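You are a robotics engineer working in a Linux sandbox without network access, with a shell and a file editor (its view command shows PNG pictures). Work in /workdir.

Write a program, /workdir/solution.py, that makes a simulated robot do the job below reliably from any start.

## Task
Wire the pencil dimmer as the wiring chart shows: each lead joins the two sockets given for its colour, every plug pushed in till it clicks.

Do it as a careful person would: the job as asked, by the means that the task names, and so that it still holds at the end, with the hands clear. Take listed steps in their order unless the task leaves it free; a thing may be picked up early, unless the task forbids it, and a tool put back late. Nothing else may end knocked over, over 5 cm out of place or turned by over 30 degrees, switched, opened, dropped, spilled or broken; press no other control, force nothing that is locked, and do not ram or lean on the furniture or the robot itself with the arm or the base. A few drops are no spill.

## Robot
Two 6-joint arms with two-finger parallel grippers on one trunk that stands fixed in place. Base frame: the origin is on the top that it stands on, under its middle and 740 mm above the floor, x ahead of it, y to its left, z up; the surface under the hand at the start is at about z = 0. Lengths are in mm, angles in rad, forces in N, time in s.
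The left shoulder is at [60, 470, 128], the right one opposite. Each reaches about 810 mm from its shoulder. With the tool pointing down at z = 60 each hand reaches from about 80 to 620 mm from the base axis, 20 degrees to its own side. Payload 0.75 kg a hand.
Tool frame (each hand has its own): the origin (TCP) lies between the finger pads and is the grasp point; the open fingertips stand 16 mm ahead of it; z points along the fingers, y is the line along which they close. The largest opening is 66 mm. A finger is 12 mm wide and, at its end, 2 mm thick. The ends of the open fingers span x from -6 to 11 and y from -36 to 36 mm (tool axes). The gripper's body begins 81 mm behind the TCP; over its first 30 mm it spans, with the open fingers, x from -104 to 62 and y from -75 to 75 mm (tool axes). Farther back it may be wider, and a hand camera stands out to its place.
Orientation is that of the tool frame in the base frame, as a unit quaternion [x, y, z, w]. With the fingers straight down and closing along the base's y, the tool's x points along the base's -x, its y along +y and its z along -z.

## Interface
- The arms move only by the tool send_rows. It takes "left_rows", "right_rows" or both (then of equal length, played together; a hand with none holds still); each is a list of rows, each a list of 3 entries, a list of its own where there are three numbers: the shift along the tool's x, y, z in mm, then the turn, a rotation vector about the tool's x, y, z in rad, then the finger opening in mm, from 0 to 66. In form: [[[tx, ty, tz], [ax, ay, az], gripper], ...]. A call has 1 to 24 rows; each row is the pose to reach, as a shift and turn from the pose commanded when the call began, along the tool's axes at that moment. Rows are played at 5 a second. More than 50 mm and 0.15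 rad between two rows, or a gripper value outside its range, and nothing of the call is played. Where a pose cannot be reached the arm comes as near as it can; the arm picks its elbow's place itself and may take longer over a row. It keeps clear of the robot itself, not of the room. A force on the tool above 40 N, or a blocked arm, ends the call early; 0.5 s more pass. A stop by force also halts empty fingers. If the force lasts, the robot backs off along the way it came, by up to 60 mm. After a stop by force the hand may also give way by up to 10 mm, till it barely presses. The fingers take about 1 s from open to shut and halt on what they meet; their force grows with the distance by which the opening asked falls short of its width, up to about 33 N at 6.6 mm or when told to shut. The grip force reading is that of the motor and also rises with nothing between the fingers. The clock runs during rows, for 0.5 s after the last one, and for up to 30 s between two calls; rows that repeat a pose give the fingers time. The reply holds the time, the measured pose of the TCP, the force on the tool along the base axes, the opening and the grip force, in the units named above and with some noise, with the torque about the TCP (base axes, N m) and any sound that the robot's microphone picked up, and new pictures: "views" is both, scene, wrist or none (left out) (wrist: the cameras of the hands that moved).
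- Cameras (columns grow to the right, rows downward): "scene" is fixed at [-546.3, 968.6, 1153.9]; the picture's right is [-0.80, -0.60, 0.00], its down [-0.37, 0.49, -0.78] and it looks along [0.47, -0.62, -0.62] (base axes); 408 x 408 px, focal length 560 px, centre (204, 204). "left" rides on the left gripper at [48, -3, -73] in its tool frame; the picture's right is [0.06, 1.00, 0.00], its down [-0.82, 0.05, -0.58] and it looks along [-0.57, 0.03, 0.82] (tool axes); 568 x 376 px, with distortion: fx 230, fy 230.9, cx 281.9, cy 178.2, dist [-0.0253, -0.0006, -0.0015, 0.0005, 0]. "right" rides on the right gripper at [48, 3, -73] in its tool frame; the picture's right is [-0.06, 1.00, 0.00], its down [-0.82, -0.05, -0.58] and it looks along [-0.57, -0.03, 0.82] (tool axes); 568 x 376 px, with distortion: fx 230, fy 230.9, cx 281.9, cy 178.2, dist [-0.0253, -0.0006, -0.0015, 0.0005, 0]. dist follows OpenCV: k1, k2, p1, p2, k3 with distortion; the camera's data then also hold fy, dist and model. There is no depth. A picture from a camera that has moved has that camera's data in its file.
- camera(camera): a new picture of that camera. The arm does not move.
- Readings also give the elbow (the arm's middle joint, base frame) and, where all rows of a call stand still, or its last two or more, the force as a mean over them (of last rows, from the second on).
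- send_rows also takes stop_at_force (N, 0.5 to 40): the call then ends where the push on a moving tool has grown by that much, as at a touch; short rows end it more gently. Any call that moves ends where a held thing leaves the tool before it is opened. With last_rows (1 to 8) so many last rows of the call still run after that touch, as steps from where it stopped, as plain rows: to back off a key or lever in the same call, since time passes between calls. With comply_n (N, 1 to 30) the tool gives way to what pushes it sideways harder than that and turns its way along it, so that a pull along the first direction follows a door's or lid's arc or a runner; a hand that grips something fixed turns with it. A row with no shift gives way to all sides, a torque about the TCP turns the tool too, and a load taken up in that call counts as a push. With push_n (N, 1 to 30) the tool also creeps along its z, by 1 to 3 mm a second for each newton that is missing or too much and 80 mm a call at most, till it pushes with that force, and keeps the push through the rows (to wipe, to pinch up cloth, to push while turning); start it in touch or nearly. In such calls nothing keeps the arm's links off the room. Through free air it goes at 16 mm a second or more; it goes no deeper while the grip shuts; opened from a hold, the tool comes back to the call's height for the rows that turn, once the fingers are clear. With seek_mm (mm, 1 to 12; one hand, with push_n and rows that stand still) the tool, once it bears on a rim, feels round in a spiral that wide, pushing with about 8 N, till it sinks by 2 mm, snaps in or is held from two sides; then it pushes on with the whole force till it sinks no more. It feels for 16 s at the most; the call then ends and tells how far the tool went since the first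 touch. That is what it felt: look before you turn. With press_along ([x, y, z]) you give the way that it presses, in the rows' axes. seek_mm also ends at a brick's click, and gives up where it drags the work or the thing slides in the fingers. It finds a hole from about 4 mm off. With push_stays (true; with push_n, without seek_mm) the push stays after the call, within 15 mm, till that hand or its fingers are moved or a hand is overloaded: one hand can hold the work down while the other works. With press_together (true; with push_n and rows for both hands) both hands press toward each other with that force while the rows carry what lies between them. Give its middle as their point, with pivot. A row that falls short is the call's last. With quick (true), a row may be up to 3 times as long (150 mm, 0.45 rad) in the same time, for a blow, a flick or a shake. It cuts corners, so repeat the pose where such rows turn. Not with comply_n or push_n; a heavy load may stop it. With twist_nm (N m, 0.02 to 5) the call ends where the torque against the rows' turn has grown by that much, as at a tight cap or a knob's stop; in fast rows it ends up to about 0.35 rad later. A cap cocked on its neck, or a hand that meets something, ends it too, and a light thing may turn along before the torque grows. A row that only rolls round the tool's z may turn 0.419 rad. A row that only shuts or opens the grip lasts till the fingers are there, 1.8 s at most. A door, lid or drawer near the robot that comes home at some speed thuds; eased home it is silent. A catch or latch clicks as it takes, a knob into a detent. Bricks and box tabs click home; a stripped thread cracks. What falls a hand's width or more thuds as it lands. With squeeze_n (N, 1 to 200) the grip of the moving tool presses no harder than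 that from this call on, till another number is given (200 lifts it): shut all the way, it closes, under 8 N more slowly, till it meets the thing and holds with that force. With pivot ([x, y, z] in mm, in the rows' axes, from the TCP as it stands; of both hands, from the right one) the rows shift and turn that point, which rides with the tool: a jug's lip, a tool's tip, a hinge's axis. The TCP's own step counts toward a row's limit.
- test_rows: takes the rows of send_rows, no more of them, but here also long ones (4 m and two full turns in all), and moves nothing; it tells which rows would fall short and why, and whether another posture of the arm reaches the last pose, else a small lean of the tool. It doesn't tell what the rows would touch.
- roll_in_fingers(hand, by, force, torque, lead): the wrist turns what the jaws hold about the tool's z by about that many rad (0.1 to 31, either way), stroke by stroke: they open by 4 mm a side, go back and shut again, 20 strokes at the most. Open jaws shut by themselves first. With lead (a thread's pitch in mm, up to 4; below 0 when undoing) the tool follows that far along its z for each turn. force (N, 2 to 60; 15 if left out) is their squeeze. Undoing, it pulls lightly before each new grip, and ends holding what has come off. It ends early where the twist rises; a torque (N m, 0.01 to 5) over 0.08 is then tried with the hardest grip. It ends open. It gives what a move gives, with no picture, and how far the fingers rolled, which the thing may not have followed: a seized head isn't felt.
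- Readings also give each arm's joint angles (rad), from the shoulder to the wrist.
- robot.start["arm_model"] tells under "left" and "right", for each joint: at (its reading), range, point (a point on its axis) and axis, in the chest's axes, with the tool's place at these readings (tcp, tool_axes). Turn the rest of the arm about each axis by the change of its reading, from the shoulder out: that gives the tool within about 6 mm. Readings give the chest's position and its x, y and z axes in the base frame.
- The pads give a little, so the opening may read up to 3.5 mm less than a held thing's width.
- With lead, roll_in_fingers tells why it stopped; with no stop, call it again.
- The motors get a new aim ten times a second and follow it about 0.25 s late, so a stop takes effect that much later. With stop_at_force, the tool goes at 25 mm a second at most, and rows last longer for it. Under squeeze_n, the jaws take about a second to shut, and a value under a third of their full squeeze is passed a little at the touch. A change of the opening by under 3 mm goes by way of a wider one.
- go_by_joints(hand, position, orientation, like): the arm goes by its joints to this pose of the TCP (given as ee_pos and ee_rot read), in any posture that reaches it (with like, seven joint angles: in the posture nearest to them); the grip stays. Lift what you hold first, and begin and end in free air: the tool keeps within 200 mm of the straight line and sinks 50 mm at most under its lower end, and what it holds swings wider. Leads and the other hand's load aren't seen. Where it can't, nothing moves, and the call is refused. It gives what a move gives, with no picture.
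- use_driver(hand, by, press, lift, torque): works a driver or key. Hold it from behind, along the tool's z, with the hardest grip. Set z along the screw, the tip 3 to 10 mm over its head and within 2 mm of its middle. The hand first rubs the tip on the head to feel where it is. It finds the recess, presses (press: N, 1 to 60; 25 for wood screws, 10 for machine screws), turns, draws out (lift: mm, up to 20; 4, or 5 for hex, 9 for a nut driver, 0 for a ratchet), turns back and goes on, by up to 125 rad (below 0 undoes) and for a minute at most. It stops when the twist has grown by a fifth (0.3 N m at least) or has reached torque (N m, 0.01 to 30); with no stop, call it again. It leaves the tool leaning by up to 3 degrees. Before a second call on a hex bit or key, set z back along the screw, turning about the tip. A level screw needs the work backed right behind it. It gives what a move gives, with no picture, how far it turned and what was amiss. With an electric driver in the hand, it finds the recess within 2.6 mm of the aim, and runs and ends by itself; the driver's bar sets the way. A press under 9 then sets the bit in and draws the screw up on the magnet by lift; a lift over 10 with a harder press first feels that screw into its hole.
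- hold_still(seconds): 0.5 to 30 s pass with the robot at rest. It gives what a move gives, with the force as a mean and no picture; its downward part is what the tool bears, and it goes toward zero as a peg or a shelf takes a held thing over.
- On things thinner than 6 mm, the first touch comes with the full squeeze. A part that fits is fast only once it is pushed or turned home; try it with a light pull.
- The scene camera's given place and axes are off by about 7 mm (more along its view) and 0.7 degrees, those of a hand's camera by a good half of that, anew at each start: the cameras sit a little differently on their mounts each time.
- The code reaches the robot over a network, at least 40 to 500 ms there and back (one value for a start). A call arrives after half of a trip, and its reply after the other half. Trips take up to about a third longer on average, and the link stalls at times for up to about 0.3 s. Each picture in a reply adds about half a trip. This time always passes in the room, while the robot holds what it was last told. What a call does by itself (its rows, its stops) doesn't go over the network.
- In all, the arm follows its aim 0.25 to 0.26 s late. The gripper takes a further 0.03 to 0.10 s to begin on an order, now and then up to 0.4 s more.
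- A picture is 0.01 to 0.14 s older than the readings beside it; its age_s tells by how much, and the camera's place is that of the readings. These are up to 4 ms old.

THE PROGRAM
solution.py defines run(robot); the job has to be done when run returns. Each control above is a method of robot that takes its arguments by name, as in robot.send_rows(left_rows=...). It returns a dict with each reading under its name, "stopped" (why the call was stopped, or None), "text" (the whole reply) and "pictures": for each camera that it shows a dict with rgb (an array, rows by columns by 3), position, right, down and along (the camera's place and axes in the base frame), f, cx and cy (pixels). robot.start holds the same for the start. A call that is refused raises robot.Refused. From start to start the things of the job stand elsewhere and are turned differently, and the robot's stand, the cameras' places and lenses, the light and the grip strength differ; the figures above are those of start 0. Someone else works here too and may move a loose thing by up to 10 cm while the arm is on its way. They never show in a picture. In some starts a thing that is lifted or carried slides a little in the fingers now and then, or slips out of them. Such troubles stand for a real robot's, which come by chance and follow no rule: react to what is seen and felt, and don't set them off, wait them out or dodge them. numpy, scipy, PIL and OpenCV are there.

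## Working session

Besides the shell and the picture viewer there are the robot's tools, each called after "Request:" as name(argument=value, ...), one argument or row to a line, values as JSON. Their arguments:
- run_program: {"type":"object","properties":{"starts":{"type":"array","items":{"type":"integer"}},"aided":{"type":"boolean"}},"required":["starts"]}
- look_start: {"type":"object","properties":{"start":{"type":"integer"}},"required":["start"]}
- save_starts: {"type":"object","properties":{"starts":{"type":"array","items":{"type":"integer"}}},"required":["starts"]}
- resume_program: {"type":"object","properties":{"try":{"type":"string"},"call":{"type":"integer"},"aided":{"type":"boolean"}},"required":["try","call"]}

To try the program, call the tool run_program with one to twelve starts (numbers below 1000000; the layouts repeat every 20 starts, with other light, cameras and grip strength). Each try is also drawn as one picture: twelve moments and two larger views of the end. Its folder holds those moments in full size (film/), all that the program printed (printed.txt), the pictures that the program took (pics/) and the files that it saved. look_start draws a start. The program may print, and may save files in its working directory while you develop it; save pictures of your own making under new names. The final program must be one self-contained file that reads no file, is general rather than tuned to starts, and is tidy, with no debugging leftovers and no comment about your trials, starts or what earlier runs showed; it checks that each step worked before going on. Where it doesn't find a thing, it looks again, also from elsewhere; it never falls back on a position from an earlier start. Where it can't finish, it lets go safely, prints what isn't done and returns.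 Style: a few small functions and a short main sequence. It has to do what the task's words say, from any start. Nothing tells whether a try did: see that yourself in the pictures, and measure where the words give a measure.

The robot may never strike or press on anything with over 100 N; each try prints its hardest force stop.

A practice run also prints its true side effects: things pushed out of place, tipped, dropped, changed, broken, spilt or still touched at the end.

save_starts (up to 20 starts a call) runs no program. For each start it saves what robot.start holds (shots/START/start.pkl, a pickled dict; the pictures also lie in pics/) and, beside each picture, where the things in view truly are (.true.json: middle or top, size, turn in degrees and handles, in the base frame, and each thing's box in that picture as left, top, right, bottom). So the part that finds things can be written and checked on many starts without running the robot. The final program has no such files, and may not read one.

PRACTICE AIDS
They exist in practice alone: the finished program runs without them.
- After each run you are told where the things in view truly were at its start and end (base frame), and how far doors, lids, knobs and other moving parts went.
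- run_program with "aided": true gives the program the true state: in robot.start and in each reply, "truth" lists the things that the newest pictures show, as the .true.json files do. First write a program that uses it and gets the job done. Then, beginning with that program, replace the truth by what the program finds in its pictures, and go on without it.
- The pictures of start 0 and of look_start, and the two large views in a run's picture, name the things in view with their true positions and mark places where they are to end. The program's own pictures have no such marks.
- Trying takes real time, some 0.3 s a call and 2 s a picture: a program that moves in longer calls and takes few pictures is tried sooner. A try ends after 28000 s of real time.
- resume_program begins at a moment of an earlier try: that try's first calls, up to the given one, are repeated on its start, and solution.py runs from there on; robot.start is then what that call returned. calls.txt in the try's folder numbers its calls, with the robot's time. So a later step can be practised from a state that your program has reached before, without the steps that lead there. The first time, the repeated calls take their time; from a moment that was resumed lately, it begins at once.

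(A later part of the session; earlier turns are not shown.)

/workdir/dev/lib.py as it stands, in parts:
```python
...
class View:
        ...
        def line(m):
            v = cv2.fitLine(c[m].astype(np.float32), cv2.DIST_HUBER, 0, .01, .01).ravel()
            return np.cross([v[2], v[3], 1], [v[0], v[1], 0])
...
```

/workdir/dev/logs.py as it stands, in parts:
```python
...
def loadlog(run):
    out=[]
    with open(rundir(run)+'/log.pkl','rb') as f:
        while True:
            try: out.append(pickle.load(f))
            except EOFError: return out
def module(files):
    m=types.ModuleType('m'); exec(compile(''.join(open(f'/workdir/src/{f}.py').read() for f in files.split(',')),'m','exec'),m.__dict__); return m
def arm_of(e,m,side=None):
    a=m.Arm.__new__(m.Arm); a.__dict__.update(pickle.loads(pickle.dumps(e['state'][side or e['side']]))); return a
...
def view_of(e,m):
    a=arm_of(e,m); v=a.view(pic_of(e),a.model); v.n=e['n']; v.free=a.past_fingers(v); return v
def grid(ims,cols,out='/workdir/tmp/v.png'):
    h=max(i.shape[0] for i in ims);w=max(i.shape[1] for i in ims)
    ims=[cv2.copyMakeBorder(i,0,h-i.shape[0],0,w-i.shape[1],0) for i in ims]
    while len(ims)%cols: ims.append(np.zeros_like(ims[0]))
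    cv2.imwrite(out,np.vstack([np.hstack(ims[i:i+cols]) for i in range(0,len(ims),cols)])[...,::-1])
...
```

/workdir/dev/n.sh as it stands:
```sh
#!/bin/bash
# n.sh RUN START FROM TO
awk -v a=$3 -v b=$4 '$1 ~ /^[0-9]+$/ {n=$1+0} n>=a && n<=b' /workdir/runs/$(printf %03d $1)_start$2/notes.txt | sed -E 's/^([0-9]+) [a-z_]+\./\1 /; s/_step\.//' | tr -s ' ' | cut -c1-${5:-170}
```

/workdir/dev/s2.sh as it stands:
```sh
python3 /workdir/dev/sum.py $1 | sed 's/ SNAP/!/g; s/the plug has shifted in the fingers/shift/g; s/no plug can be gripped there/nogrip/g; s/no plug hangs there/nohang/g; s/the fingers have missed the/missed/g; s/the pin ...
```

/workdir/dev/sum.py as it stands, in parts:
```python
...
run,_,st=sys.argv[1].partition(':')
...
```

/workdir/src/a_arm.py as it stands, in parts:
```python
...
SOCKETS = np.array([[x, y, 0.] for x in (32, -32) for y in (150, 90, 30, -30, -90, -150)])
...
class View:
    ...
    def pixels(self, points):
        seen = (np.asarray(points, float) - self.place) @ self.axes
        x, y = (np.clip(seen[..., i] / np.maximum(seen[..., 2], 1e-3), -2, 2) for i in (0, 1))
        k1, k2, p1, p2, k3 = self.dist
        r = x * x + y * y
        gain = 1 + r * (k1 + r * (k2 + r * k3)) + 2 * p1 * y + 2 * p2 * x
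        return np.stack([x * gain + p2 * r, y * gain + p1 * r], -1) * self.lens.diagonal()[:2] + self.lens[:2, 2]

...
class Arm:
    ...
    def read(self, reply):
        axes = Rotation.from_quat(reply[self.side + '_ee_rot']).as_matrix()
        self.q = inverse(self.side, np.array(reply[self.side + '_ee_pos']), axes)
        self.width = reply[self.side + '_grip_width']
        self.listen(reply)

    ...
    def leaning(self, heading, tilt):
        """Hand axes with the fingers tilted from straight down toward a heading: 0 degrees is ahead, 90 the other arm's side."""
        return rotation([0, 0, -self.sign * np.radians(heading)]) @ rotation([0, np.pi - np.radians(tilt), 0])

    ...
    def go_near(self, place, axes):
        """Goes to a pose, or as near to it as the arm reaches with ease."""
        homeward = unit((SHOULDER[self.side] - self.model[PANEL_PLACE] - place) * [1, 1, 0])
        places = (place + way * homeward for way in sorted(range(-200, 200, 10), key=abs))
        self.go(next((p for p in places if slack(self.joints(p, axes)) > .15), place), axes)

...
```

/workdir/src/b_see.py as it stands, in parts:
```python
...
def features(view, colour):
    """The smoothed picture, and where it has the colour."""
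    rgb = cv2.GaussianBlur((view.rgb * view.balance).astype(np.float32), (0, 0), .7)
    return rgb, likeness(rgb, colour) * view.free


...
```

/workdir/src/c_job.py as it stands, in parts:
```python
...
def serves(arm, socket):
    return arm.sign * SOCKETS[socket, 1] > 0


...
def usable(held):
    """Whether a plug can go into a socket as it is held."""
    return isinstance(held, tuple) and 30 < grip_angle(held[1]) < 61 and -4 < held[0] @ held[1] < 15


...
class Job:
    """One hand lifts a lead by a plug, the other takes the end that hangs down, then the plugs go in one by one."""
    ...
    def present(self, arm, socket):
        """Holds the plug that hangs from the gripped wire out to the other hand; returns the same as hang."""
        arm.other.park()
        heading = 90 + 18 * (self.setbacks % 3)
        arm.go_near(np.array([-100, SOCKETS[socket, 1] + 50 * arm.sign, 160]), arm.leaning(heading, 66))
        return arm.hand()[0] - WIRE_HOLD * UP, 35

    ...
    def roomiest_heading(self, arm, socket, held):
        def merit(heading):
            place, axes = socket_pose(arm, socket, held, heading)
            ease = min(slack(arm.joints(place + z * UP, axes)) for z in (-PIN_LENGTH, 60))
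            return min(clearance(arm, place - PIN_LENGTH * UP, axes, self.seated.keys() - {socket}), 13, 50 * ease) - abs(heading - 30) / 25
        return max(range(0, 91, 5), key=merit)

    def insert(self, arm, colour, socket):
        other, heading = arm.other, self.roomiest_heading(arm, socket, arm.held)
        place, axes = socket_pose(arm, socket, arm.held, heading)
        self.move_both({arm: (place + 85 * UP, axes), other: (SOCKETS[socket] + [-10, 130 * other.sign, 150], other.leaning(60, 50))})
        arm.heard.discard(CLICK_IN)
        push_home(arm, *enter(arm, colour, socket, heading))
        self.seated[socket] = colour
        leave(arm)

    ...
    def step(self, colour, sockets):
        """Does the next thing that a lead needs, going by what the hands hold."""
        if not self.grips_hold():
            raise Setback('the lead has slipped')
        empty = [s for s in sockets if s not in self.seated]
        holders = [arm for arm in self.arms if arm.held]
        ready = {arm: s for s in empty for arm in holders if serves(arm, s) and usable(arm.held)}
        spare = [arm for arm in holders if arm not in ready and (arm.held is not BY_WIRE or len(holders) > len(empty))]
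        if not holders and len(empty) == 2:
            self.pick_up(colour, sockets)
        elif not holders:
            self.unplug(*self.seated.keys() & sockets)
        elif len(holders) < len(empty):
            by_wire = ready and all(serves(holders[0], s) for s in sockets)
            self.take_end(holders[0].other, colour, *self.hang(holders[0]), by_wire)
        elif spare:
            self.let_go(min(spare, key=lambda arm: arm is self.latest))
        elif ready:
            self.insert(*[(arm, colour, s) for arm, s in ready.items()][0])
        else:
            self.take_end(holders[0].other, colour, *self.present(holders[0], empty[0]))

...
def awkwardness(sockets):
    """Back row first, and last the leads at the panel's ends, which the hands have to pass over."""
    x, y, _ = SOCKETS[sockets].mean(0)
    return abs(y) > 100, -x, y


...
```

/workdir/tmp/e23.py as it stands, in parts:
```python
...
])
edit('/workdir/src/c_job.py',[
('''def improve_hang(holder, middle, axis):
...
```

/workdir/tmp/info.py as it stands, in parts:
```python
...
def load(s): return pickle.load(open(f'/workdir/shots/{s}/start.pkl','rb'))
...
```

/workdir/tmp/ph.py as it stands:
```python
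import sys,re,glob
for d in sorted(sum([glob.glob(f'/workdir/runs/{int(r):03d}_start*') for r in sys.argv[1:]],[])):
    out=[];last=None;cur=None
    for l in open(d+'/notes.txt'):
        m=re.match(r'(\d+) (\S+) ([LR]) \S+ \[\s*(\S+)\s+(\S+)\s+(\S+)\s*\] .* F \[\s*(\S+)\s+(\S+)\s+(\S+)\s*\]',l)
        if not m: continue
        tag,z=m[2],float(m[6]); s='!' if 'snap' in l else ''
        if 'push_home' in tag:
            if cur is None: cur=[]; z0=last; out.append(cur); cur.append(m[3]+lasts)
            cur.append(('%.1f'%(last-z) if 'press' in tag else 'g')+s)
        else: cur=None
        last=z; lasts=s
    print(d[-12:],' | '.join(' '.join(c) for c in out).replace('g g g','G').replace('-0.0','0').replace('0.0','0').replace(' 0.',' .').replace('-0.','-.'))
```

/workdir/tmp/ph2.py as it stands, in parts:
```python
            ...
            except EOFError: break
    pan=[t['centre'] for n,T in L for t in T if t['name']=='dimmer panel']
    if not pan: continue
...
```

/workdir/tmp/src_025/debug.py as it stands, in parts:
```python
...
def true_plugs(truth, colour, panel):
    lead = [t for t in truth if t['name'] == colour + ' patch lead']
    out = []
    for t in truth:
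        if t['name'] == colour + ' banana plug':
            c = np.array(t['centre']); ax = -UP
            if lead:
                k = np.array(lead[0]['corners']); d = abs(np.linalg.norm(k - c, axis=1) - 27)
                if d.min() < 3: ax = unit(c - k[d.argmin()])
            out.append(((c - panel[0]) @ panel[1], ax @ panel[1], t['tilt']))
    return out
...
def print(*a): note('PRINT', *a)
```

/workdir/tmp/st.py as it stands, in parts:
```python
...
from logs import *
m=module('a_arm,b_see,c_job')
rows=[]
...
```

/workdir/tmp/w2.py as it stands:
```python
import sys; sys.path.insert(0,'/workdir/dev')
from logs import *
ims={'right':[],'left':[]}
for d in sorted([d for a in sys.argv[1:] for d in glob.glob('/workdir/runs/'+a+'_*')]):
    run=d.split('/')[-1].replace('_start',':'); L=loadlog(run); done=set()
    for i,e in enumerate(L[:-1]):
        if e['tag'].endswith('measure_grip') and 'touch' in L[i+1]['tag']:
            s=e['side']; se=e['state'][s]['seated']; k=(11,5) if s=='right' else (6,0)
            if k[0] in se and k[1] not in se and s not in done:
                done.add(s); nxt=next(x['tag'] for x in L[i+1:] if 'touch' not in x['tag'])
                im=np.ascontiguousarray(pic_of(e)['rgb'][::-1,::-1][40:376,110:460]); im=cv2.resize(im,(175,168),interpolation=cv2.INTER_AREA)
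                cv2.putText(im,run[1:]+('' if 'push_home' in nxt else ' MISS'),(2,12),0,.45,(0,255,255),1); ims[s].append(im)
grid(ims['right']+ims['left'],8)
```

View /workdir/tmp/v.png

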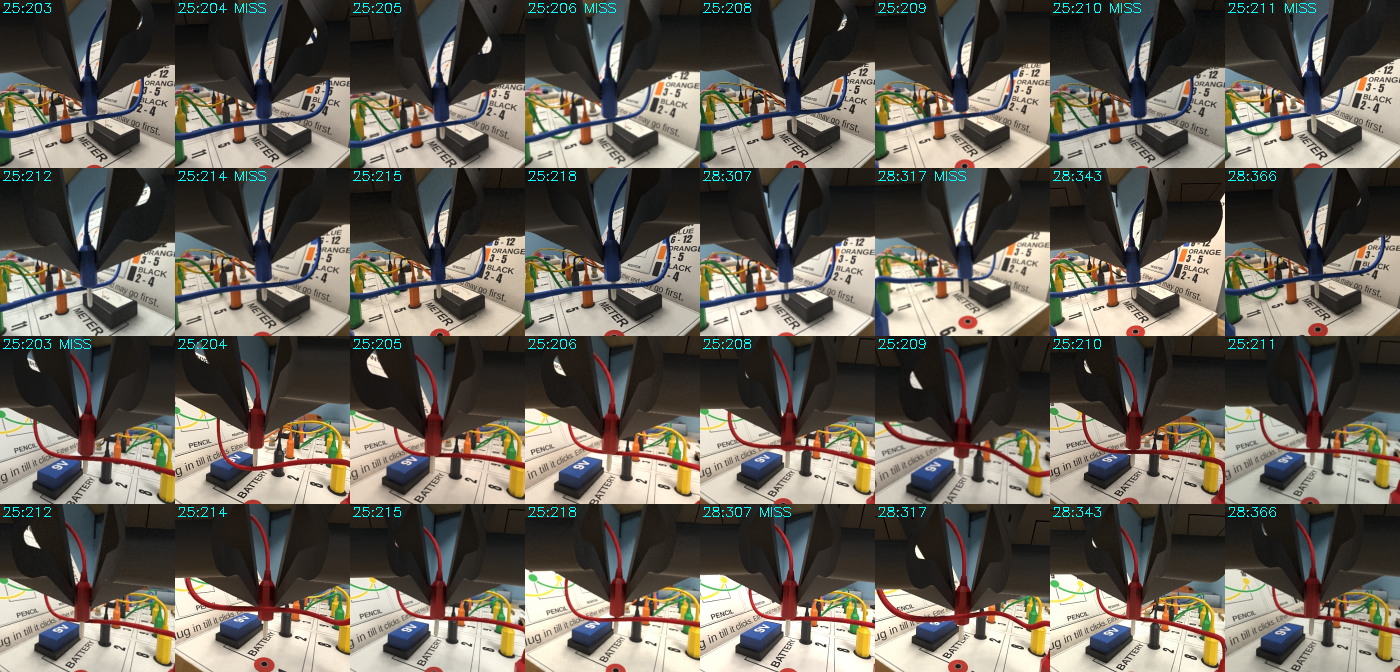

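```bash
cd /workdir && cat > tmp/w3.py <<'E'
import sys; sys.path.insert(0,'/workdir/dev')
from logs import *
m=module('a_arm,b_see,c_job')
rows=[]
for run in sys.argv[1:]:
    L=loadlog(run)
    pan=np.array([t['centre'] for e in L for t in (e['r'].get('truth') or []) if t['name']=='dimmer panel'][0]); pan[2]=36
    for col,k,sg in(('blue',(11,5),-1),('red',(6,0),1)):
        E=[e for e in L if e['r'].get('truth') and sum(x in e['state']['left']['seated'] for x in k)==1 and any(t['name']==col+' patch lead' for t in e['r']['truth'])]
        i=[j for j,e in enumerate(E) if 'measure_grip' in e['tag']][0]
        fin=[e for e in L if e['n']>E[-1]['n'] and any(t['name']==col+' patch lead' for t in e['r'].get('truth') or [])][-1:]
        im=np.full((400,330,3),255,np.uint8)
        top=lambda p:np.c_[p[:,0]*1.2+180,(230-p[:,1]*sg)*1.2].astype(np.int32); sd=lambda p:np.c_[p[:,0]*1.2+180,390-p[:,2]*1.2].astype(np.int32)
        for s in m.SOCKETS: cv2.circle(im,tuple(top(s[None])[0].tolist()),7,(0,0,0),1) if s[1]*sg>80 else 0
        cv2.line(im,(0,390),(330,390),(0,0,0))
        for e,c in zip([E[i-1],E[i],E[i+2]]+fin,((150,150,150),(0,160,0),(255,0,0),(0,0,255))):
            P=np.array([t for t in e['r']['truth'] if t['name']==col+' patch lead'][0]['corners'])-pan
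            for f in(top,sd): cv2.polylines(im,[f(P)],False,c,2,cv2.LINE_AA)
        cv2.putText(im,run+' '+col,(2,12),0,.45,(0,0,0),1); rows.append(im)
print(len(P),np.linalg.norm(np.diff(P,axis=0),axis=1).sum())
grid(rows,4)
E
python3 tmp/w3.py 28:307 28:317 28:343 28:366
```

```text
Traceback (most recent call last):
  File "/workdir/tmp/w3.py", line 7, in <module>
    pan=np.array([t['centre'] for e in L for t in (e['r'].get('truth') or []) if t['name']=='dimmer panel'][0]); pan[2]=36
                 ~~~~~~~~~~~~~~~~~~~~~~~~~~~~~~~~~~~~~~~~~~~~~~~~~~~~~~~~~~~~~~~~~~~~~~~~~~~~~~~~~~~~~~~~~~^^^
IndexError: list index out of range
```

View /workdir/tmp/v.png

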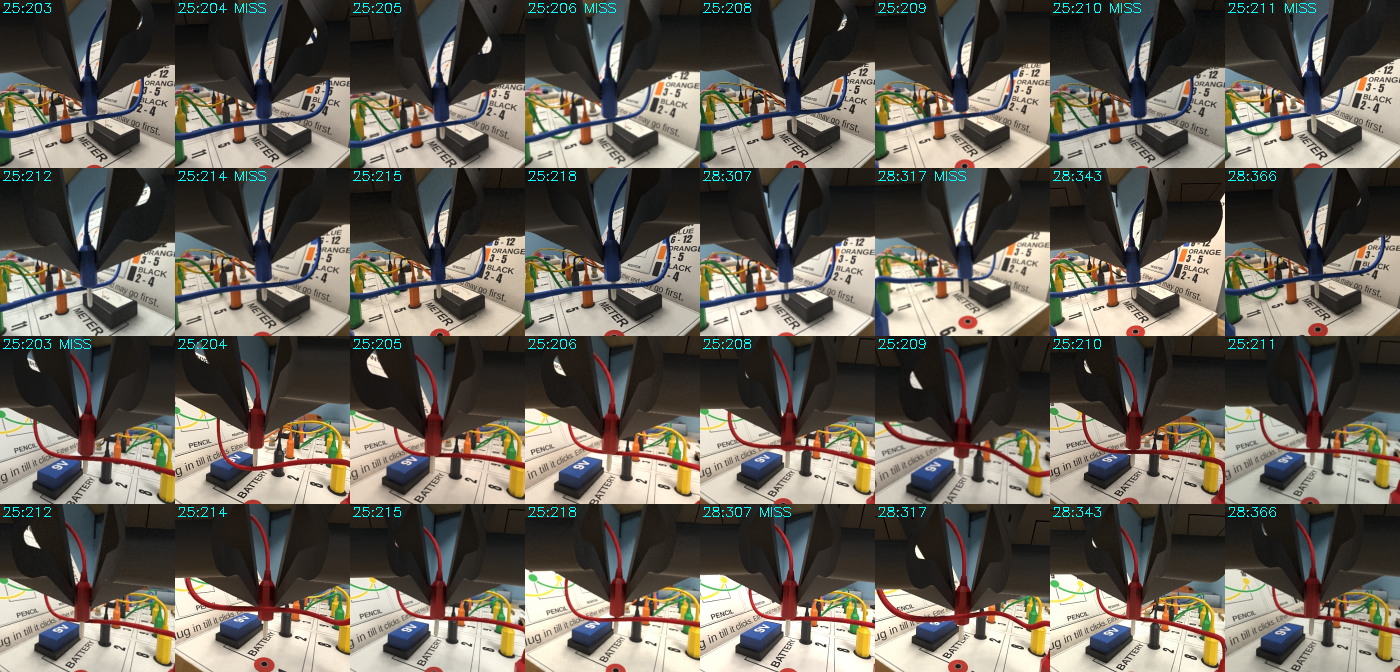

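```bash
cd /workdir && sed -i "s|    pan=np.array.*|    pan=pickle.load(open(rundir(run)+'/finds.pkl','rb'))['panel']|; s|\['corners'\])-pan|['corners']); P=(P-pan[0])@pan[1]|" tmp/w3.py && python3 tmp/w3.py 28:307 28:317 28:343 28:366
```

```text
4 251.60306629677268
```

View /workdir/tmp/v.png

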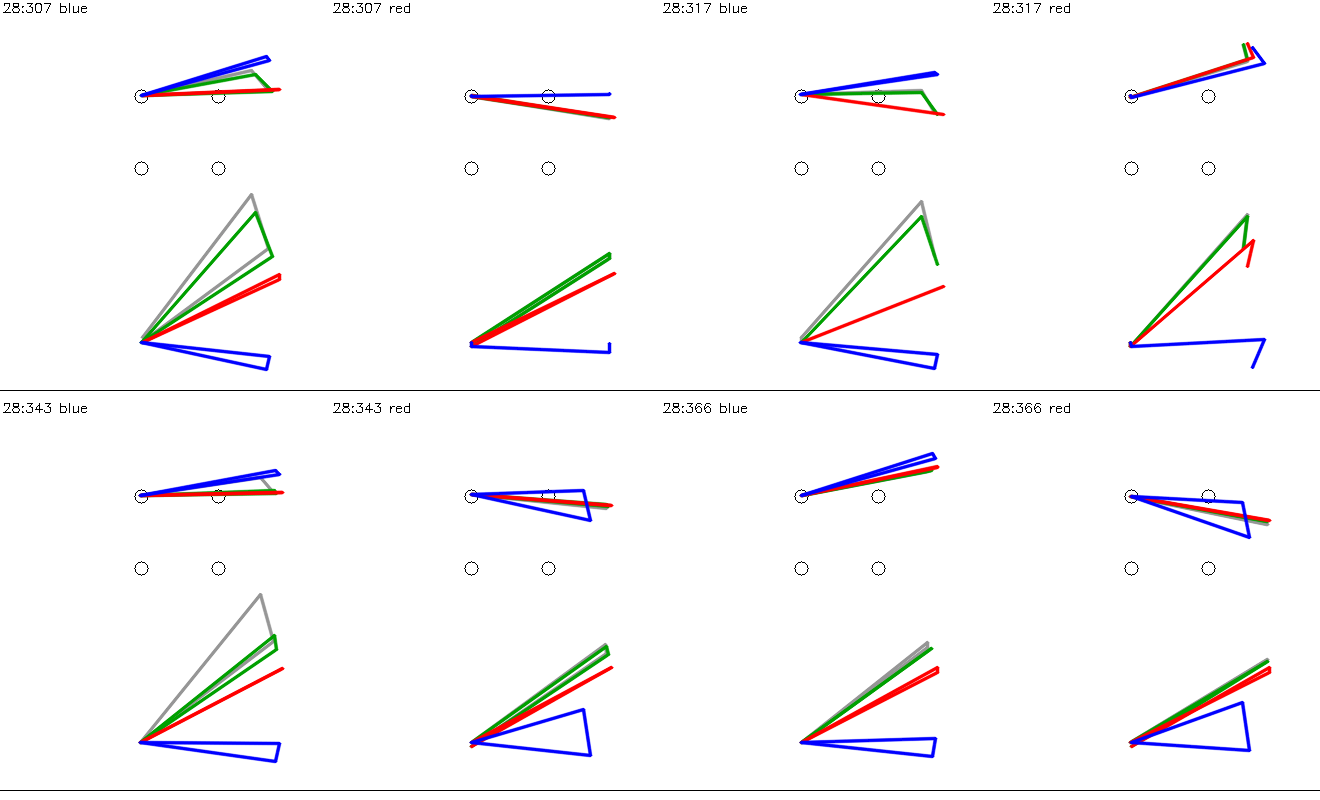

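```bash
cd /workdir && for r in 005 006 007 008 009 010 011 012 013 014 015 016 017 019 023; do f=$(ls runs/${r}_*/solution.py | head -1); echo "$r: $(grep -E 'ready = |self.insert\(' $f | tr -s ' ' | cut -c1-130 | tr '\n' '|') $(grep -A5 'def present' $f | grep -oE 'np.array\(\[.*\]\), ')"; done | uniq -f1
```

```text
005:  
013:  ready = {arm: s for s in empty for arm in holders if serves(arm, s) and self.usable(arm)}| self.insert(*[(arm, colour, s) for arm, s in ready.items()][0])| np.array([-100, SOCKETS[socket, 1] + 50 * arm.sign, 160]), 
015:  ready = {arm: s for s in empty for arm in holders if serves(arm, s) and usable(arm.held)}| self.insert(*[(arm, colour, s) for arm, s in ready.items()][0])| np.array([-100, SOCKETS[socket, 1] + 50 * arm.sign, 160]), 
023:  ready = {arm: s for s in empty for arm in holders if serves(arm, s) and usable(arm.held)}| self.insert(*[(arm, colour, s) for arm, s in ready.items()][0])| np.array([-100, SOCKETS[socket, 1] + aside * arm.sign, 160]), 
```

```bash
cd /workdir && python3 - <<'E'
import sys; sys.path.insert(0,'/workdir/dev')
from logs import *
m=module('a_arm,b_see,c_job'); np.set_printoptions(precision=2,suppress=True)
for run in('28:366','25:205','25:211'):
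  L=loadlog(run); e=L[len(L)//2]
  for side,s in(('left',5),('right',0)):
    a=arm_of(e,m,side); o=[]
    for x in(-100,-85,-70):
        for h in(90,126):
            a.go=lambda p,ax:o.append(round(np.linalg.norm(p-m.SOCKETS[s]-37*m.UP)))
            a.go_near(np.array([x,m.SOCKETS[s,1]+50*a.sign,160]),a.leaning(h,66))
    j=m.Job.__new__(m.Job); b=arm_of(e,m,'left' if side=='right' else 'right'); ax=np.array([np.sin(.9),0,np.cos(.9)]); held=(6*ax-5*m.UP,ax); H=[]
    for sock,gone in((s,{s,s+6}),(s+6,{s+6}),(s+6,{s,s+6}),(s,{s})):
        j.seated={k:0 for k in range(12) if k not in gone}; H.append(j.roomiest_heading(b,sock,held))
    print(run,side,o,H)
E
```

```text
28:366 left [187, 220, 177, 211, 167, 209] [20, 75, 75, 60]
28:366 right [187, 187, 177, 177, 167, 167] [30, 50, 50, 70]
25:205 left [187, 187, 177, 177, 167, 167] [30, 20, 20, 60]
25:205 right [187, 187, 177, 177, 167, 167] [30, 70, 70, 65]
25:211 left [187, 214, 177, 211, 167, 209] [20, 0, 0, 60]
25:211 right [187, 187, 177, 177, 167, 167] [30, 50, 50, 70]
```

```bash
cd /workdir && python3 - <<'E'
p='src/c_job.py'; s=open(p).read()
def rep(a,b):
    global s
    assert s.count(a)==1,a
    s=s.replace(a,b)
rep("ready = {arm: s for s in empty for arm in holders if serves(arm, s) and usable(arm.held)}",
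    "ready = [(arm, s) for s in empty for arm in holders if serves(arm, s) and usable(arm.held)]")
rep("if arm not in ready and","if arm not in dict(ready) and")
rep("self.insert(*[(arm, colour, s) for arm, s in ready.items()][0])","self.insert(colour, *ready[0])")
rep("def insert(self, arm, colour, socket):","def insert(self, colour, arm, socket):")
rep("heading = 90 + 18 * (self.setbacks % 3)","heading = (90, 108, 72)[self.setbacks % 3]")
rep("np.array([-100, SOCKETS[socket, 1] + 50 * arm.sign, 160])","np.array([-90, SOCKETS[socket, 1] + 50 * arm.sign, 160])")
rep('"""Does the next thing that a lead needs, going by what the hands hold."""',
    '"""Does the next thing that a lead needs, going by what the hands hold.\n\n        A socket in the far row is filled first, so that the slack wire does not hang under the second plug.\n        """')
rep('"""Back row first, and','"""Far row first, and')
open(p,'w').write(s)
E
grep -n "insert" src/debug.py src/faults*.py dev/fake.py | head; python3 dev/mk2.py a_arm,b_see,c_job,debug
```

```text
src/faults.py:6:_jinit1, _hang1, _insert1, _wire1, _present1 = Job.__init__, Job.hang, Job.insert, Job.wire, Job.present
src/faults.py:33:def _insert2(j, arm, colour, socket):
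src/faults.py:42:    _insert1(j, arm, colour, socket)
src/faults.py:43:Job.__init__, Job.hang, Job.insert, Job.wire = _jinit2, _hang2, _insert2, _wire2
src/faults2.py:6:_jinit1, _hang1, _insert1, _wire1, _present1 = Job.__init__, Job.hang, Job.insert, Job.wire, Job.present
src/faults2.py:33:def _insert2(j, arm, colour, socket):
src/faults2.py:42:    _insert1(j, arm, colour, socket)
src/faults2.py:43:Job.__init__, Job.hang, Job.insert, Job.wire = _jinit2, _hang2, _insert2, _wire2
dev/fake.py:2:import sys; sys.path.insert(0,'/workdir/dev')
```

Request:
run_program(
  starts=[317,307,366,205,211,214],
  aided=true,
)

```text
start 317: the program ran to its end; ended at 918 s after 644 calls; force stops 0; side effects: none; picture: runs/030_start317/film.png
truly, at the start (base frame, mm): red patch lead middle [237.0, 240.0, 15.0]; red banana plug middle [216.0, 146.0, 18.0], turned 178.0 degrees; red banana plug middle [258.0, 146.0, 18.0], turned 178.0 degrees; yellow patch lead middle [237.0, -430.0, 15.0]; yellow banana plug middle [216.0, -336.0, 18.0], turned 178.0 degrees; yellow banana plug middle [258.0, -336.0, 18.0], turned 178.0 degrees; green patch lead middle [335.0, 240.0, 15.0]; green banana plug middle [314.0, 146.0, 18.0], turned 178.0 degrees; green banana plug middle [356.0, 146.0, 18.0], turned 178.0 degrees; blue patch lead middle [335.0, -430.0, 15.0]; blue banana plug middle [314.0, -336.0, 18.0], turned 178.0 degrees; blue banana plug middle [356.0, -336.0, 18.0], turned 178.0 degrees; orange patch lead middle [433.0, 240.0, 15.0]; orange banana plug middle [412.0, 146.0, 18.0], turned 178.0 degrees; orange banana plug middle [454.0, 146.0, 18.0], turned 178.0 degrees; black patch lead middle [433.0, -430.0, 15.0]
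truly, at the end (base frame, mm): red patch lead middle [332.0, 71.0, 118.0]; red banana plug middle [303.0, 55.0, 46.0], turned -6.0 degrees; red banana plug middle [367.0, 55.0, 46.0], turned 149.0 degrees; yellow patch lead middle [344.0, -75.0, 86.0]; yellow banana plug middle [303.0, -5.0, 46.0], turned 149.0 degrees; yellow banana plug middle [303.0, -125.0, 46.0], turned 1.0 degrees; green patch lead middle [333.0, -124.0, 69.0]; green banana plug middle [303.0, -65.0, 46.0], turned 178.0 degrees; green banana plug middle [303.0, -185.0, 46.0], turned -13.0 degrees; blue patch lead middle [344.0, -215.0, 116.0]; blue banana plug middle [367.0, -245.0, 46.0], turned 26.0 degrees; blue banana plug middle [303.0, -245.0, 46.0], turned -32.0 degrees; orange patch lead middle [405.0, -122.0, 66.0]; orange banana plug middle [367.0, -65.0, 46.0], turned 148.0 degrees; orange banana plug middle [367.0, -185.0, 46.0], turned -13.0 degrees; black patch lead middle [393.0, -89.0, 81.0]

start 307: the program ran to its end; ended at 939 s after 627 calls; force stops 0; side effects: none; picture: runs/030_start307/film.png
truly, at the start (base frame, mm): red patch lead middle [229.0, 235.0, 15.0]; red banana plug middle [208.0, 142.0, 18.0], turned 178.0 degrees; red banana plug middle [250.0, 142.0, 18.0], turned 178.0 degrees; yellow patch lead middle [229.0, -434.0, 15.0]; yellow banana plug middle [208.0, -341.0, 18.0], turned 178.0 degrees; yellow banana plug middle [250.0, -341.0, 18.0], turned 178.0 degrees; green patch lead middle [327.0, 235.0, 15.0]; green banana plug middle [306.0, 142.0, 18.0], turned 178.0 degrees; green banana plug middle [348.0, 142.0, 18.0], turned 178.0 degrees; blue patch lead middle [327.0, -434.0, 15.0]; blue banana plug middle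 [306.0, -341.0, 18.0], turned 178.0 degrees; blue banana plug middle [348.0, -341.0, 18.0], turned 178.0 degrees; orange patch lead middle [425.0, 235.0, 15.0]; orange banana plug middle [404.0, 142.0, 18.0], turned 178.0 degrees; orange banana plug middle [446.0, 142.0, 18.0], turned 178.0 degrees; black patch lead middle [425.0, -434.0, 15.0]
truly, at the end (base frame, mm): red patch lead middle [337.0, 15.0, 108.0]; red banana plug middle [360.0, 50.0, 46.0], turned 140.0 degrees; red banana plug middle [295.0, 50.0, 46.0], turned -161.0 degrees; yellow patch lead middle [337.0, -79.0, 85.0]; yellow banana plug middle [295.0, -10.0, 46.0], turned 145.0 degrees; yellow banana plug middle [295.0, -130.0, 46.0], turned 1.0 degrees; green patch lead middle [323.0, -129.0, 68.0]; green banana plug middle [295.0, -70.0, 46.0], turned 179.0 degrees; green banana plug middle [295.0, -190.0, 46.0], turned -12.0 degrees; blue patch lead middle [336.0, -224.0, 120.0]; blue banana plug middle [359.0, -250.0, 46.0], turned 25.0 degrees; blue banana plug middle [295.0, -250.0, 46.0], turned -73.0 degrees; orange patch lead middle [397.0, -127.0, 65.0]; orange banana plug middle [359.0, -70.0, 46.0], turned 149.0 degrees; orange banana plug middle [359.0, -190.0, 46.0], turned -13.0 degrees; black patch lead middle [395.0, -79.0, 67.0]

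start 366: the program ran to its end; ended at 993 s after 622 calls; force stops 0; side effects: none; picture: runs/030_start366/film.png
truly, at the start (base frame, mm): red patch lead middle [237.0, 190.0, 15.0]; red banana plug middle [216.0, 97.0, 18.0], turned 178.0 degrees; red banana plug middle [258.0, 97.0, 18.0], turned 178.0 degrees; yellow patch lead middle [237.0, -479.0, 15.0]; yellow banana plug middle [216.0, -386.0, 18.0], turned 178.0 degrees; yellow banana plug middle [258.0, -386.0, 18.0], turned 178.0 degrees; green patch lead middle [335.0, 190.0, 15.0]; green banana plug middle [314.0, 97.0, 18.0], turned 178.0 degrees; green banana plug middle [356.0, 97.0, 18.0], turned 178.0 degrees; blue patch lead middle [335.0, -480.0, 15.0]; blue banana plug middle [314.0, -386.0, 18.0], turned 178.0 degrees; blue banana plug middle [356.0, -386.0, 18.0], turned 178.0 degrees; orange patch lead middle [433.0, 190.0, 15.0]; orange banana plug middle [412.0, 97.0, 18.0], turned 178.0 degrees; orange banana plug middle [454.0, 97.0, 18.0], turned 178.0 degrees; black patch lead middle [433.0, -479.0, 15.0]
truly, at the end (base frame, mm): red patch lead middle [345.0, -27.0, 112.0]; red banana plug middle [367.0, 5.0, 46.0], turned 150.0 degrees; red banana plug middle [302.0, 5.0, 46.0], turned -142.0 degrees; yellow patch lead middle [343.0, -126.0, 85.0]; yellow banana plug middle [303.0, -55.0, 46.0], turned 145.0 degrees; yellow banana plug middle [302.0, -175.0, 46.0], turned 2.0 degrees; green patch lead middle [326.0, -182.0, 65.0]; green banana plug middle [303.0, -115.0, 46.0], turned 96.0 degrees; green banana plug middle [302.0, -235.0, 46.0], turned -19.0 degrees; blue patch lead middle [343.0, -261.0, 111.0]; blue banana plug middle [366.0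, -295.0, 46.0], turned 21.0 degrees; blue banana plug middle [302.0, -295.0, 46.0], turned 17.0 degrees; orange patch lead middle [405.0, -172.0, 65.0]; orange banana plug middle [367.0, -115.0, 46.0], turned 149.0 degrees; orange banana plug middle [366.0, -235.0, 46.0], turned -17.0 degrees; black patch lead middle [391.0, -138.0, 76.0]

start 205: the program ran to its end; ended at 856 s after 648 calls; force stops 0; side effects: none; picture: runs/030_start205/film.png
truly, at the start (base frame, mm): red patch lead middle [237.0, 290.0, 15.0]; red banana plug middle [216.0, 197.0, 18.0], turned 178.0 degrees; red banana plug middle [258.0, 197.0, 18.0], turned 178.0 degrees; yellow patch lead middle [237.0, -379.0, 15.0]; yellow banana plug middle [216.0, -286.0, 18.0], turned 178.0 degrees; yellow banana plug middle [258.0, -286.0, 18.0], turned 178.0 degrees; green patch lead middle [335.0, 290.0, 15.0]; green banana plug middle [314.0, 197.0, 18.0], turned 178.0 degrees; green banana plug middle [356.0, 197.0, 18.0], turned 178.0 degrees; blue patch lead middle [335.0, -380.0, 15.0]; blue banana plug middle [314.0, -286.0, 18.0], turned 178.0 degrees; blue banana plug middle [356.0, -286.0, 18.0], turned 178.0 degrees; orange patch lead middle [433.0, 290.0, 15.0]; orange banana plug middle [412.0, 197.0, 18.0], turned 178.0 degrees; orange banana plug middle [454.0, 197.0, 18.0], turned 178.0 degrees; black patch lead middle [433.0, -379.0, 15.0]
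truly, at the end (base frame, mm): red patch lead middle [339.0, 85.0, 117.0]; red banana plug middle [367.0, 105.0, 46.0], turned 148.0 degrees; red banana plug middle [303.0, 105.0, 46.0], turned -52.0 degrees; yellow patch lead middle [345.0, -24.0, 85.0]; yellow banana plug middle [303.0, 45.0, 46.0], turned 147.0 degrees; yellow banana plug middle [303.0, -75.0, 46.0], turned 2.0 degrees; green patch lead middle [330.0, -73.0, 68.0]; green banana plug middle [303.0, -15.0, 46.0], turned 178.0 degrees; green banana plug middle [302.0, -135.0, 46.0], turned -7.0 degrees; blue patch lead middle [347.0, -168.0, 118.0]; blue banana plug middle [366.0, -195.0, 46.0], turned 26.0 degrees; blue banana plug middle [302.0, -195.0, 46.0], turned -63.0 degrees; orange patch lead middle [404.0, -73.0, 65.0]; orange banana plug middle [367.0, -15.0, 46.0], turned 148.0 degrees; orange banana plug middle [367.0, -135.0, 46.0], turned -13.0 degrees; black patch lead middle [403.0, -24.0, 68.0]

start 211: the program ran to its end; ended at 896 s after 658 calls; force stops 0; side effects: none; picture: runs/030_start211/film.png
truly, at the start (base frame, mm): red patch lead middle [237.0, 190.0, 15.0]; red banana plug middle [258.0, 96.0, 18.0], turned 178.0 degrees; yellow patch lead middle [237.0, -480.0, 15.0]; yellow banana plug middle [258.0, -386.0, 18.0], turned 178.0 degrees; green patch lead middle [335.0, 190.0, 15.0]; green banana plug middle [314.0, 96.0, 18.0], turned 178.0 degrees; green banana plug middle [356.0, 96.0, 18.0], turned 178.0 degrees; blue patch lead middle [335.0, -480.0, 15.0]; blue banana plug middle [314.0, -386.0, 18.0], turned 178.0 degrees; blue banana plug middle [356.0, -386.0, 18.0], turned 178.0 degrees; orange patch lead middle [433.0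, 190.0, 15.0]; orange banana plug middle [412.0, 96.0, 18.0], turned 178.0 degrees; orange banana plug middle [454.0, 96.0, 18.0], turned 178.0 degrees; black patch lead middle [433.0, -480.0, 15.0]; black banana plug middle [412.0, -386.0, 18.0], turned 178.0 degrees; dimmer panel middle [335.0, -145.0, 38.0], turned -90.0 degrees
truly, at the end (base frame, mm): red patch lead middle [344.0, -23.0, 110.0]; red banana plug middle [367.0, 5.0, 46.0], turned 149.0 degrees; red banana plug middle [303.0, 5.0, 46.0], turned -95.0 degrees; yellow patch lead middle [344.0, -125.0, 86.0]; yellow banana plug middle [303.0, -55.0, 46.0], turned 147.0 degrees; yellow banana plug middle [303.0, -175.0, 46.0], turned 1.0 degrees; green patch lead middle [327.0, -183.0, 64.0]; green banana plug middle [303.0, -115.0, 46.0], turned 96.0 degrees; green banana plug middle [303.0, -235.0, 46.0], turned -23.0 degrees; blue patch lead middle [347.0, -266.0, 112.0]; blue banana plug middle [367.0, -295.0, 46.0], turned 20.0 degrees; blue banana plug middle [303.0, -295.0, 46.0], turned -60.0 degrees; orange patch lead middle [405.0, -173.0, 65.0]; orange banana plug middle [367.0, -115.0, 46.0], turned 148.0 degrees; orange banana plug middle [367.0, -235.0, 46.0], turned -18.0 degrees; black patch lead middle [394.0, -140.0, 81.0]

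start 214: the program ran to its end; ended at 1048 s after 624 calls; force stops 0; side effects: none; picture: runs/030_start214/film.png
truly, at the start (base frame, mm): red patch lead middle [228.0, 238.0, 15.0]; red banana plug middle [207.0, 145.0, 18.0], turned 178.0 degrees; red banana plug middle [249.0, 145.0, 18.0], turned 178.0 degrees; yellow patch lead middle [226.0, -431.0, 15.0]; yellow banana plug middle [205.0, -338.0, 18.0], turned 178.0 degrees; yellow banana plug middle [247.0, -338.0, 18.0], turned 178.0 degrees; green patch lead middle [326.0, 238.0, 15.0]; green banana plug middle [305.0, 145.0, 18.0], turned 178.0 degrees; green banana plug middle [347.0, 144.0, 18.0], turned 178.0 degrees; blue patch lead middle [324.0, -432.0, 15.0]; blue banana plug middle [303.0, -338.0, 18.0], turned 178.0 degrees; blue banana plug middle [345.0, -339.0, 18.0], turned 178.0 degrees; orange patch lead middle [424.0, 237.0, 15.0]; orange banana plug middle [403.0, 144.0, 18.0], turned 178.0 degrees; orange banana plug middle [445.0, 144.0, 18.0], turned 178.0 degrees; black patch lead middle [422.0, -432.0, 15.0]
truly, at the end (base frame, mm): red patch lead middle [332.0, 29.0, 117.0]; red banana plug middle [357.0, 53.0, 46.0], turned 149.0 degrees; red banana plug middle [293.0, 53.0, 46.0], turned -75.0 degrees; yellow patch lead middle [335.0, -77.0, 84.0]; yellow banana plug middle [293.0, -7.0, 46.0], turned 145.0 degrees; yellow banana plug middle [293.0, -127.0, 46.0], turned 0.0 degrees; green patch lead middle [323.0, -127.0, 68.0]; green banana plug middle [293.0, -67.0, 46.0], turned 179.0 degrees; green banana plug middle [292.0, -187.0, 46.0], turned -15.0 degrees; blue patch lead middle [331.0, -223.0, 116.0]; blue banana plug middle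 [356.0, -247.0, 46.0], turned 24.0 degrees; blue banana plug middle [292.0, -247.0, 46.0], turned -93.0 degrees; orange patch lead middle [394.0, -121.0, 64.0]; orange banana plug middle [357.0, -67.0, 46.0], turned 149.0 degrees; orange banana plug middle [356.0, -187.0, 46.0], turned -14.0 degrees; black patch lead middle [387.0, -86.0, 74.0]
```

```bash
cd /workdir; cp -r src tmp/src_030; bash dev/s2.sh 030; python3 tmp/st.py 030; python3 - <<'E'
import pickle,numpy as np
R=pickle.load(open('/workdir/tmp/st.pkl','rb'))
print(len(R),[(r['run'],r['n'],int(r['s'])+1,np.round(r['con'][:2],1).tolist()) for r in R if not r['ok']])
E
sed -i 's/k=(11,5) if s==.right. else (6,0)/k=(5,11) if s=="right" else (0,6)/' tmp/w2.py; sed -i 's/,8)$/,6)/' tmp/w2.py; python3 tmp/w2.py 030; python3 tmp/ph.py 30 | tr '|' '\n' | grep -E 'G.*G' | tr '\n' '|'
```

```text
030_start205 chart ok 
  PRINT Not wired: nothing 
030_start211 chart ok 
  PRINT Not wired: nothing 
030_start214 chart ok 
  PRINT Not wired: nothing 
030_start307 chart ok 
  PRINT Not wired: nothing 
030_start317 chart ok 
  red: |513 |526 *missed wire* |554 |573 e0p1! |600 |614 |616 e0p1! 
  PRINT Not wired: nothing 
030_start366 chart ok 
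  PRINT Not wired: nothing 
75 [('030:205', 269, 9, [1.1, 0.2]), ('030:211', 510, 12, [0.9, 1.1]), ('030:214', 291, 11, [0.9, 0.6])]
 R 7.4 3.7! .2 G .4 .1 G .2 0 .2 | R 8.3 2.1! .1 G .6 .2 G .1 .1 .1 | L 4.8! .6 .1 G .5 1.2 G -.2 .1 .9 G -.1 .4 1.4 2.7 G|030_start211 L 4.6 .7 3.7! G .5 .2 G .2 .2 1.4 G .3 .1 0 .4 G | R 4.0 1.1 .5 G 4.4! .1 G 0 0 .1 | R 6.7! .8 .4 G .2 .3 G 0 .1 .1 | R 6.1 2.9! 1.0 G .6 .1 G .4 .1 0 | R 5.6 1.5 1.3! G .3 .3 G .1 .4 0 | L 2.5 2.6! 1.2 G .4 .1 G .2 1.2 1.3 G .5 .1 1.7 1.7 G | L 3.3 1.9! .5 G .4 .2 G 0 .1 .3|
```

View /workdir/tmp/v.png

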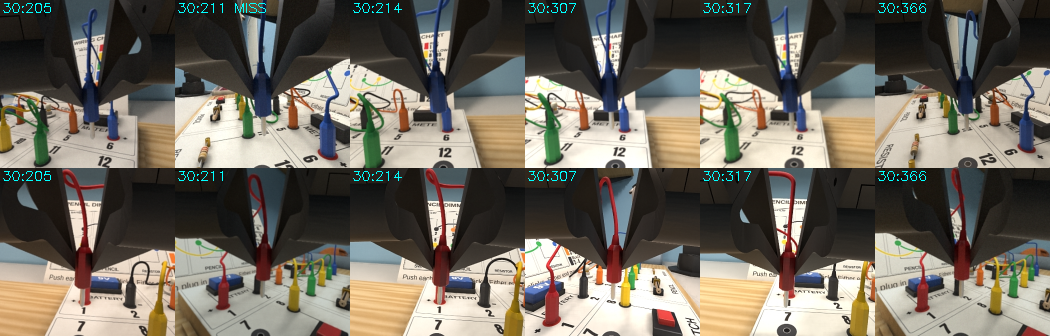

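```bash
cd /workdir && for s in 205 211 214 307 317 366; do grep -A1 'measure_grip LOOK' runs/030_start$s/notes.txt | grep FIND | grep -E 'red|blue' | awk 'NR>0' | grep -E '\[ ?-(2|3|4)[0-9]\.' | sed -E 's/.*\] (red|blue) ([0-9.]+) .* err/\1 \2/' | tr -s ' ' | tr '\n' '|'; echo; done; bash dev/n.sh 30 317 526 556 120 | grep -vE 'LOOK|look_at|go_near' | head -30
```

```text
blue 1.24 [-0.2 0.1 1. ] ang [ 2.7 -0.7]|red 1.24 [-0.8 -0.6 0.3] ang [1.5 0.6]|
blue 1.31 [-0.9 0.1 0.6] ang [2.1 0.6]|blue 1.29 [-0.6 0.3 0.6] ang [2.1 0.7]|red 1.13 [-1. -0.6 0.4] ang [-1.3 -0. ]|
blue 1.16 [-1.4 0.4 0.9] ang [2.6 0.1]|red 1.26 [-2.1 -0.2 0.4] ang [ 2.6 -0.5]|
blue 1.24 [-1.5 -0.5 0.3] ang [ 0.6 -1.1]|red 1.37 [-1.8 -0.4 1. ] ang [ 2.5 -0.4]|
blue 1.20 [-0.9 0. 0.6] ang [3.5 1.1]|red 1.30 [-1.5 -0.7 0.2] ang [ 1.5 -0.2]|
blue 1.25 [-0.4 0.1 -0.1] ang [1.5 0.3]|red 1.27 [-1. -0.7 1.4] ang [2.6 0.5]|
526 shut_on.grip L 755.5 [-77.1 244. -19.6] lag [ 1 16 5 6 -3 -5] F [0 1 5] w 11.0
STEP red [1, 2, 3, 4, 5, 7, 8, 9, 10, 11] [(48, array([ 3.4, -0. , 1.1])), None]
527 hang.park R 756.4 [ -83.1 -204.2 170.8] lag [-2 14 -3 0 -1 -2] F [-2 -1 0] w 66.1
 FIND [533, 535] red 1.01 [-87.9 88.8 102.7] [ -4 2 -100] err [-0.3 0.1 0.3] ang [ 1.1 -2.2]
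 FIND [535, 537] red 1.16 [-87.7 91.3 101.9] [ -4 -1 -100] err [ 1.1 -0.6 1.1] ang [-1.9 -1. ]
542 take_wire.go R 785.9 [-107.7 51.2 184.6] lag [-10 16 6 -24 -13 25] F [-2 1 5] w 44.1
543 take_wire.nudge R 786.8 [-93.2 66.8 168.2] lag [ -7 15 -16 -3 -12 5] F [ -4 -10 0] w 44.1
544 take_wire.nudge R 787.7 [-85.5 76.5 164.7] lag [ -6 12 -14 0 -13 4] F [ -4 -11 0] w 44.1
545 take_wire.nudge R 788.6 [-83. 79.3 164. ] lag [ -7 12 -12 -9 -13 14] F [ -4 -10 0] w 44.1
546 take_wire.grip R 790.0 [-82.4 80.2 164.3] lag [ -5 10 -8 -10 -11 16] F [ -3 -11 -1] w 0.0
SETBACK the fingers have missed the wire
PRINT red lead: the fingers have missed the wire
550 release.grip R 794.0 [-82.2 80.5 164.4] lag [ -5 9 -6 -11 -12 16] F [-1 -8 1] w 28.1
554 recover.park R 801.2 [ -82.4 -204.2 162.7] lag [ -1 -5 -13 1 3 -2] F [-4 -2 -7] w 66.1
STEP red [1, 2, 3, 4, 5, 7, 8, 9, 10, 11] [(48, array([ 3.4, -0. , 1.1])), None]
555 hang.park R 802.0 [ -82.2 -204.4 162.8] lag [ 1 -5 -12 0 3 2] F [-2 0 -3] w 66.1
```

```bash
cd /workdir && cat > tmp/w4.py <<'E'
import sys; sys.path.insert(0,'/workdir/dev')
from logs import *
m=module('a_arm,b_see,c_job')
L=loadlog('30:317'); ims=[];P=[]
near=np.array([-87.7,91.3,166.9])
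for e in L:
    if e['n'] in(535,537,539,541):
        v=view_of(e,m); v.balance=e['state']['right']['balance']; rgb,p=m.features(v,'red'); c=v.pixels(near).astype(int); print(c,v.balance.round(2))
        a=v.rgb.copy(); b=np.dstack([p*255]*3).astype(np.uint8)
        for x,l in((a,ims),(b,P)): cv2.circle(x,tuple(c.tolist()),9,(0,255,0),1); l.append(cv2.resize(x[::-1,::-1],None,fx=.55,fy=.55,interpolation=cv2.INTER_AREA))
grid(ims+P,4)
E
python3 tmp/w4.py
```

```text
[283 155] [0.97 0.99 1.05]
[287 185] [0.97 0.99 1.05]
[278 122] [0.97 0.99 1.05]
[281 120] [0.97 0.99 1.05]
```

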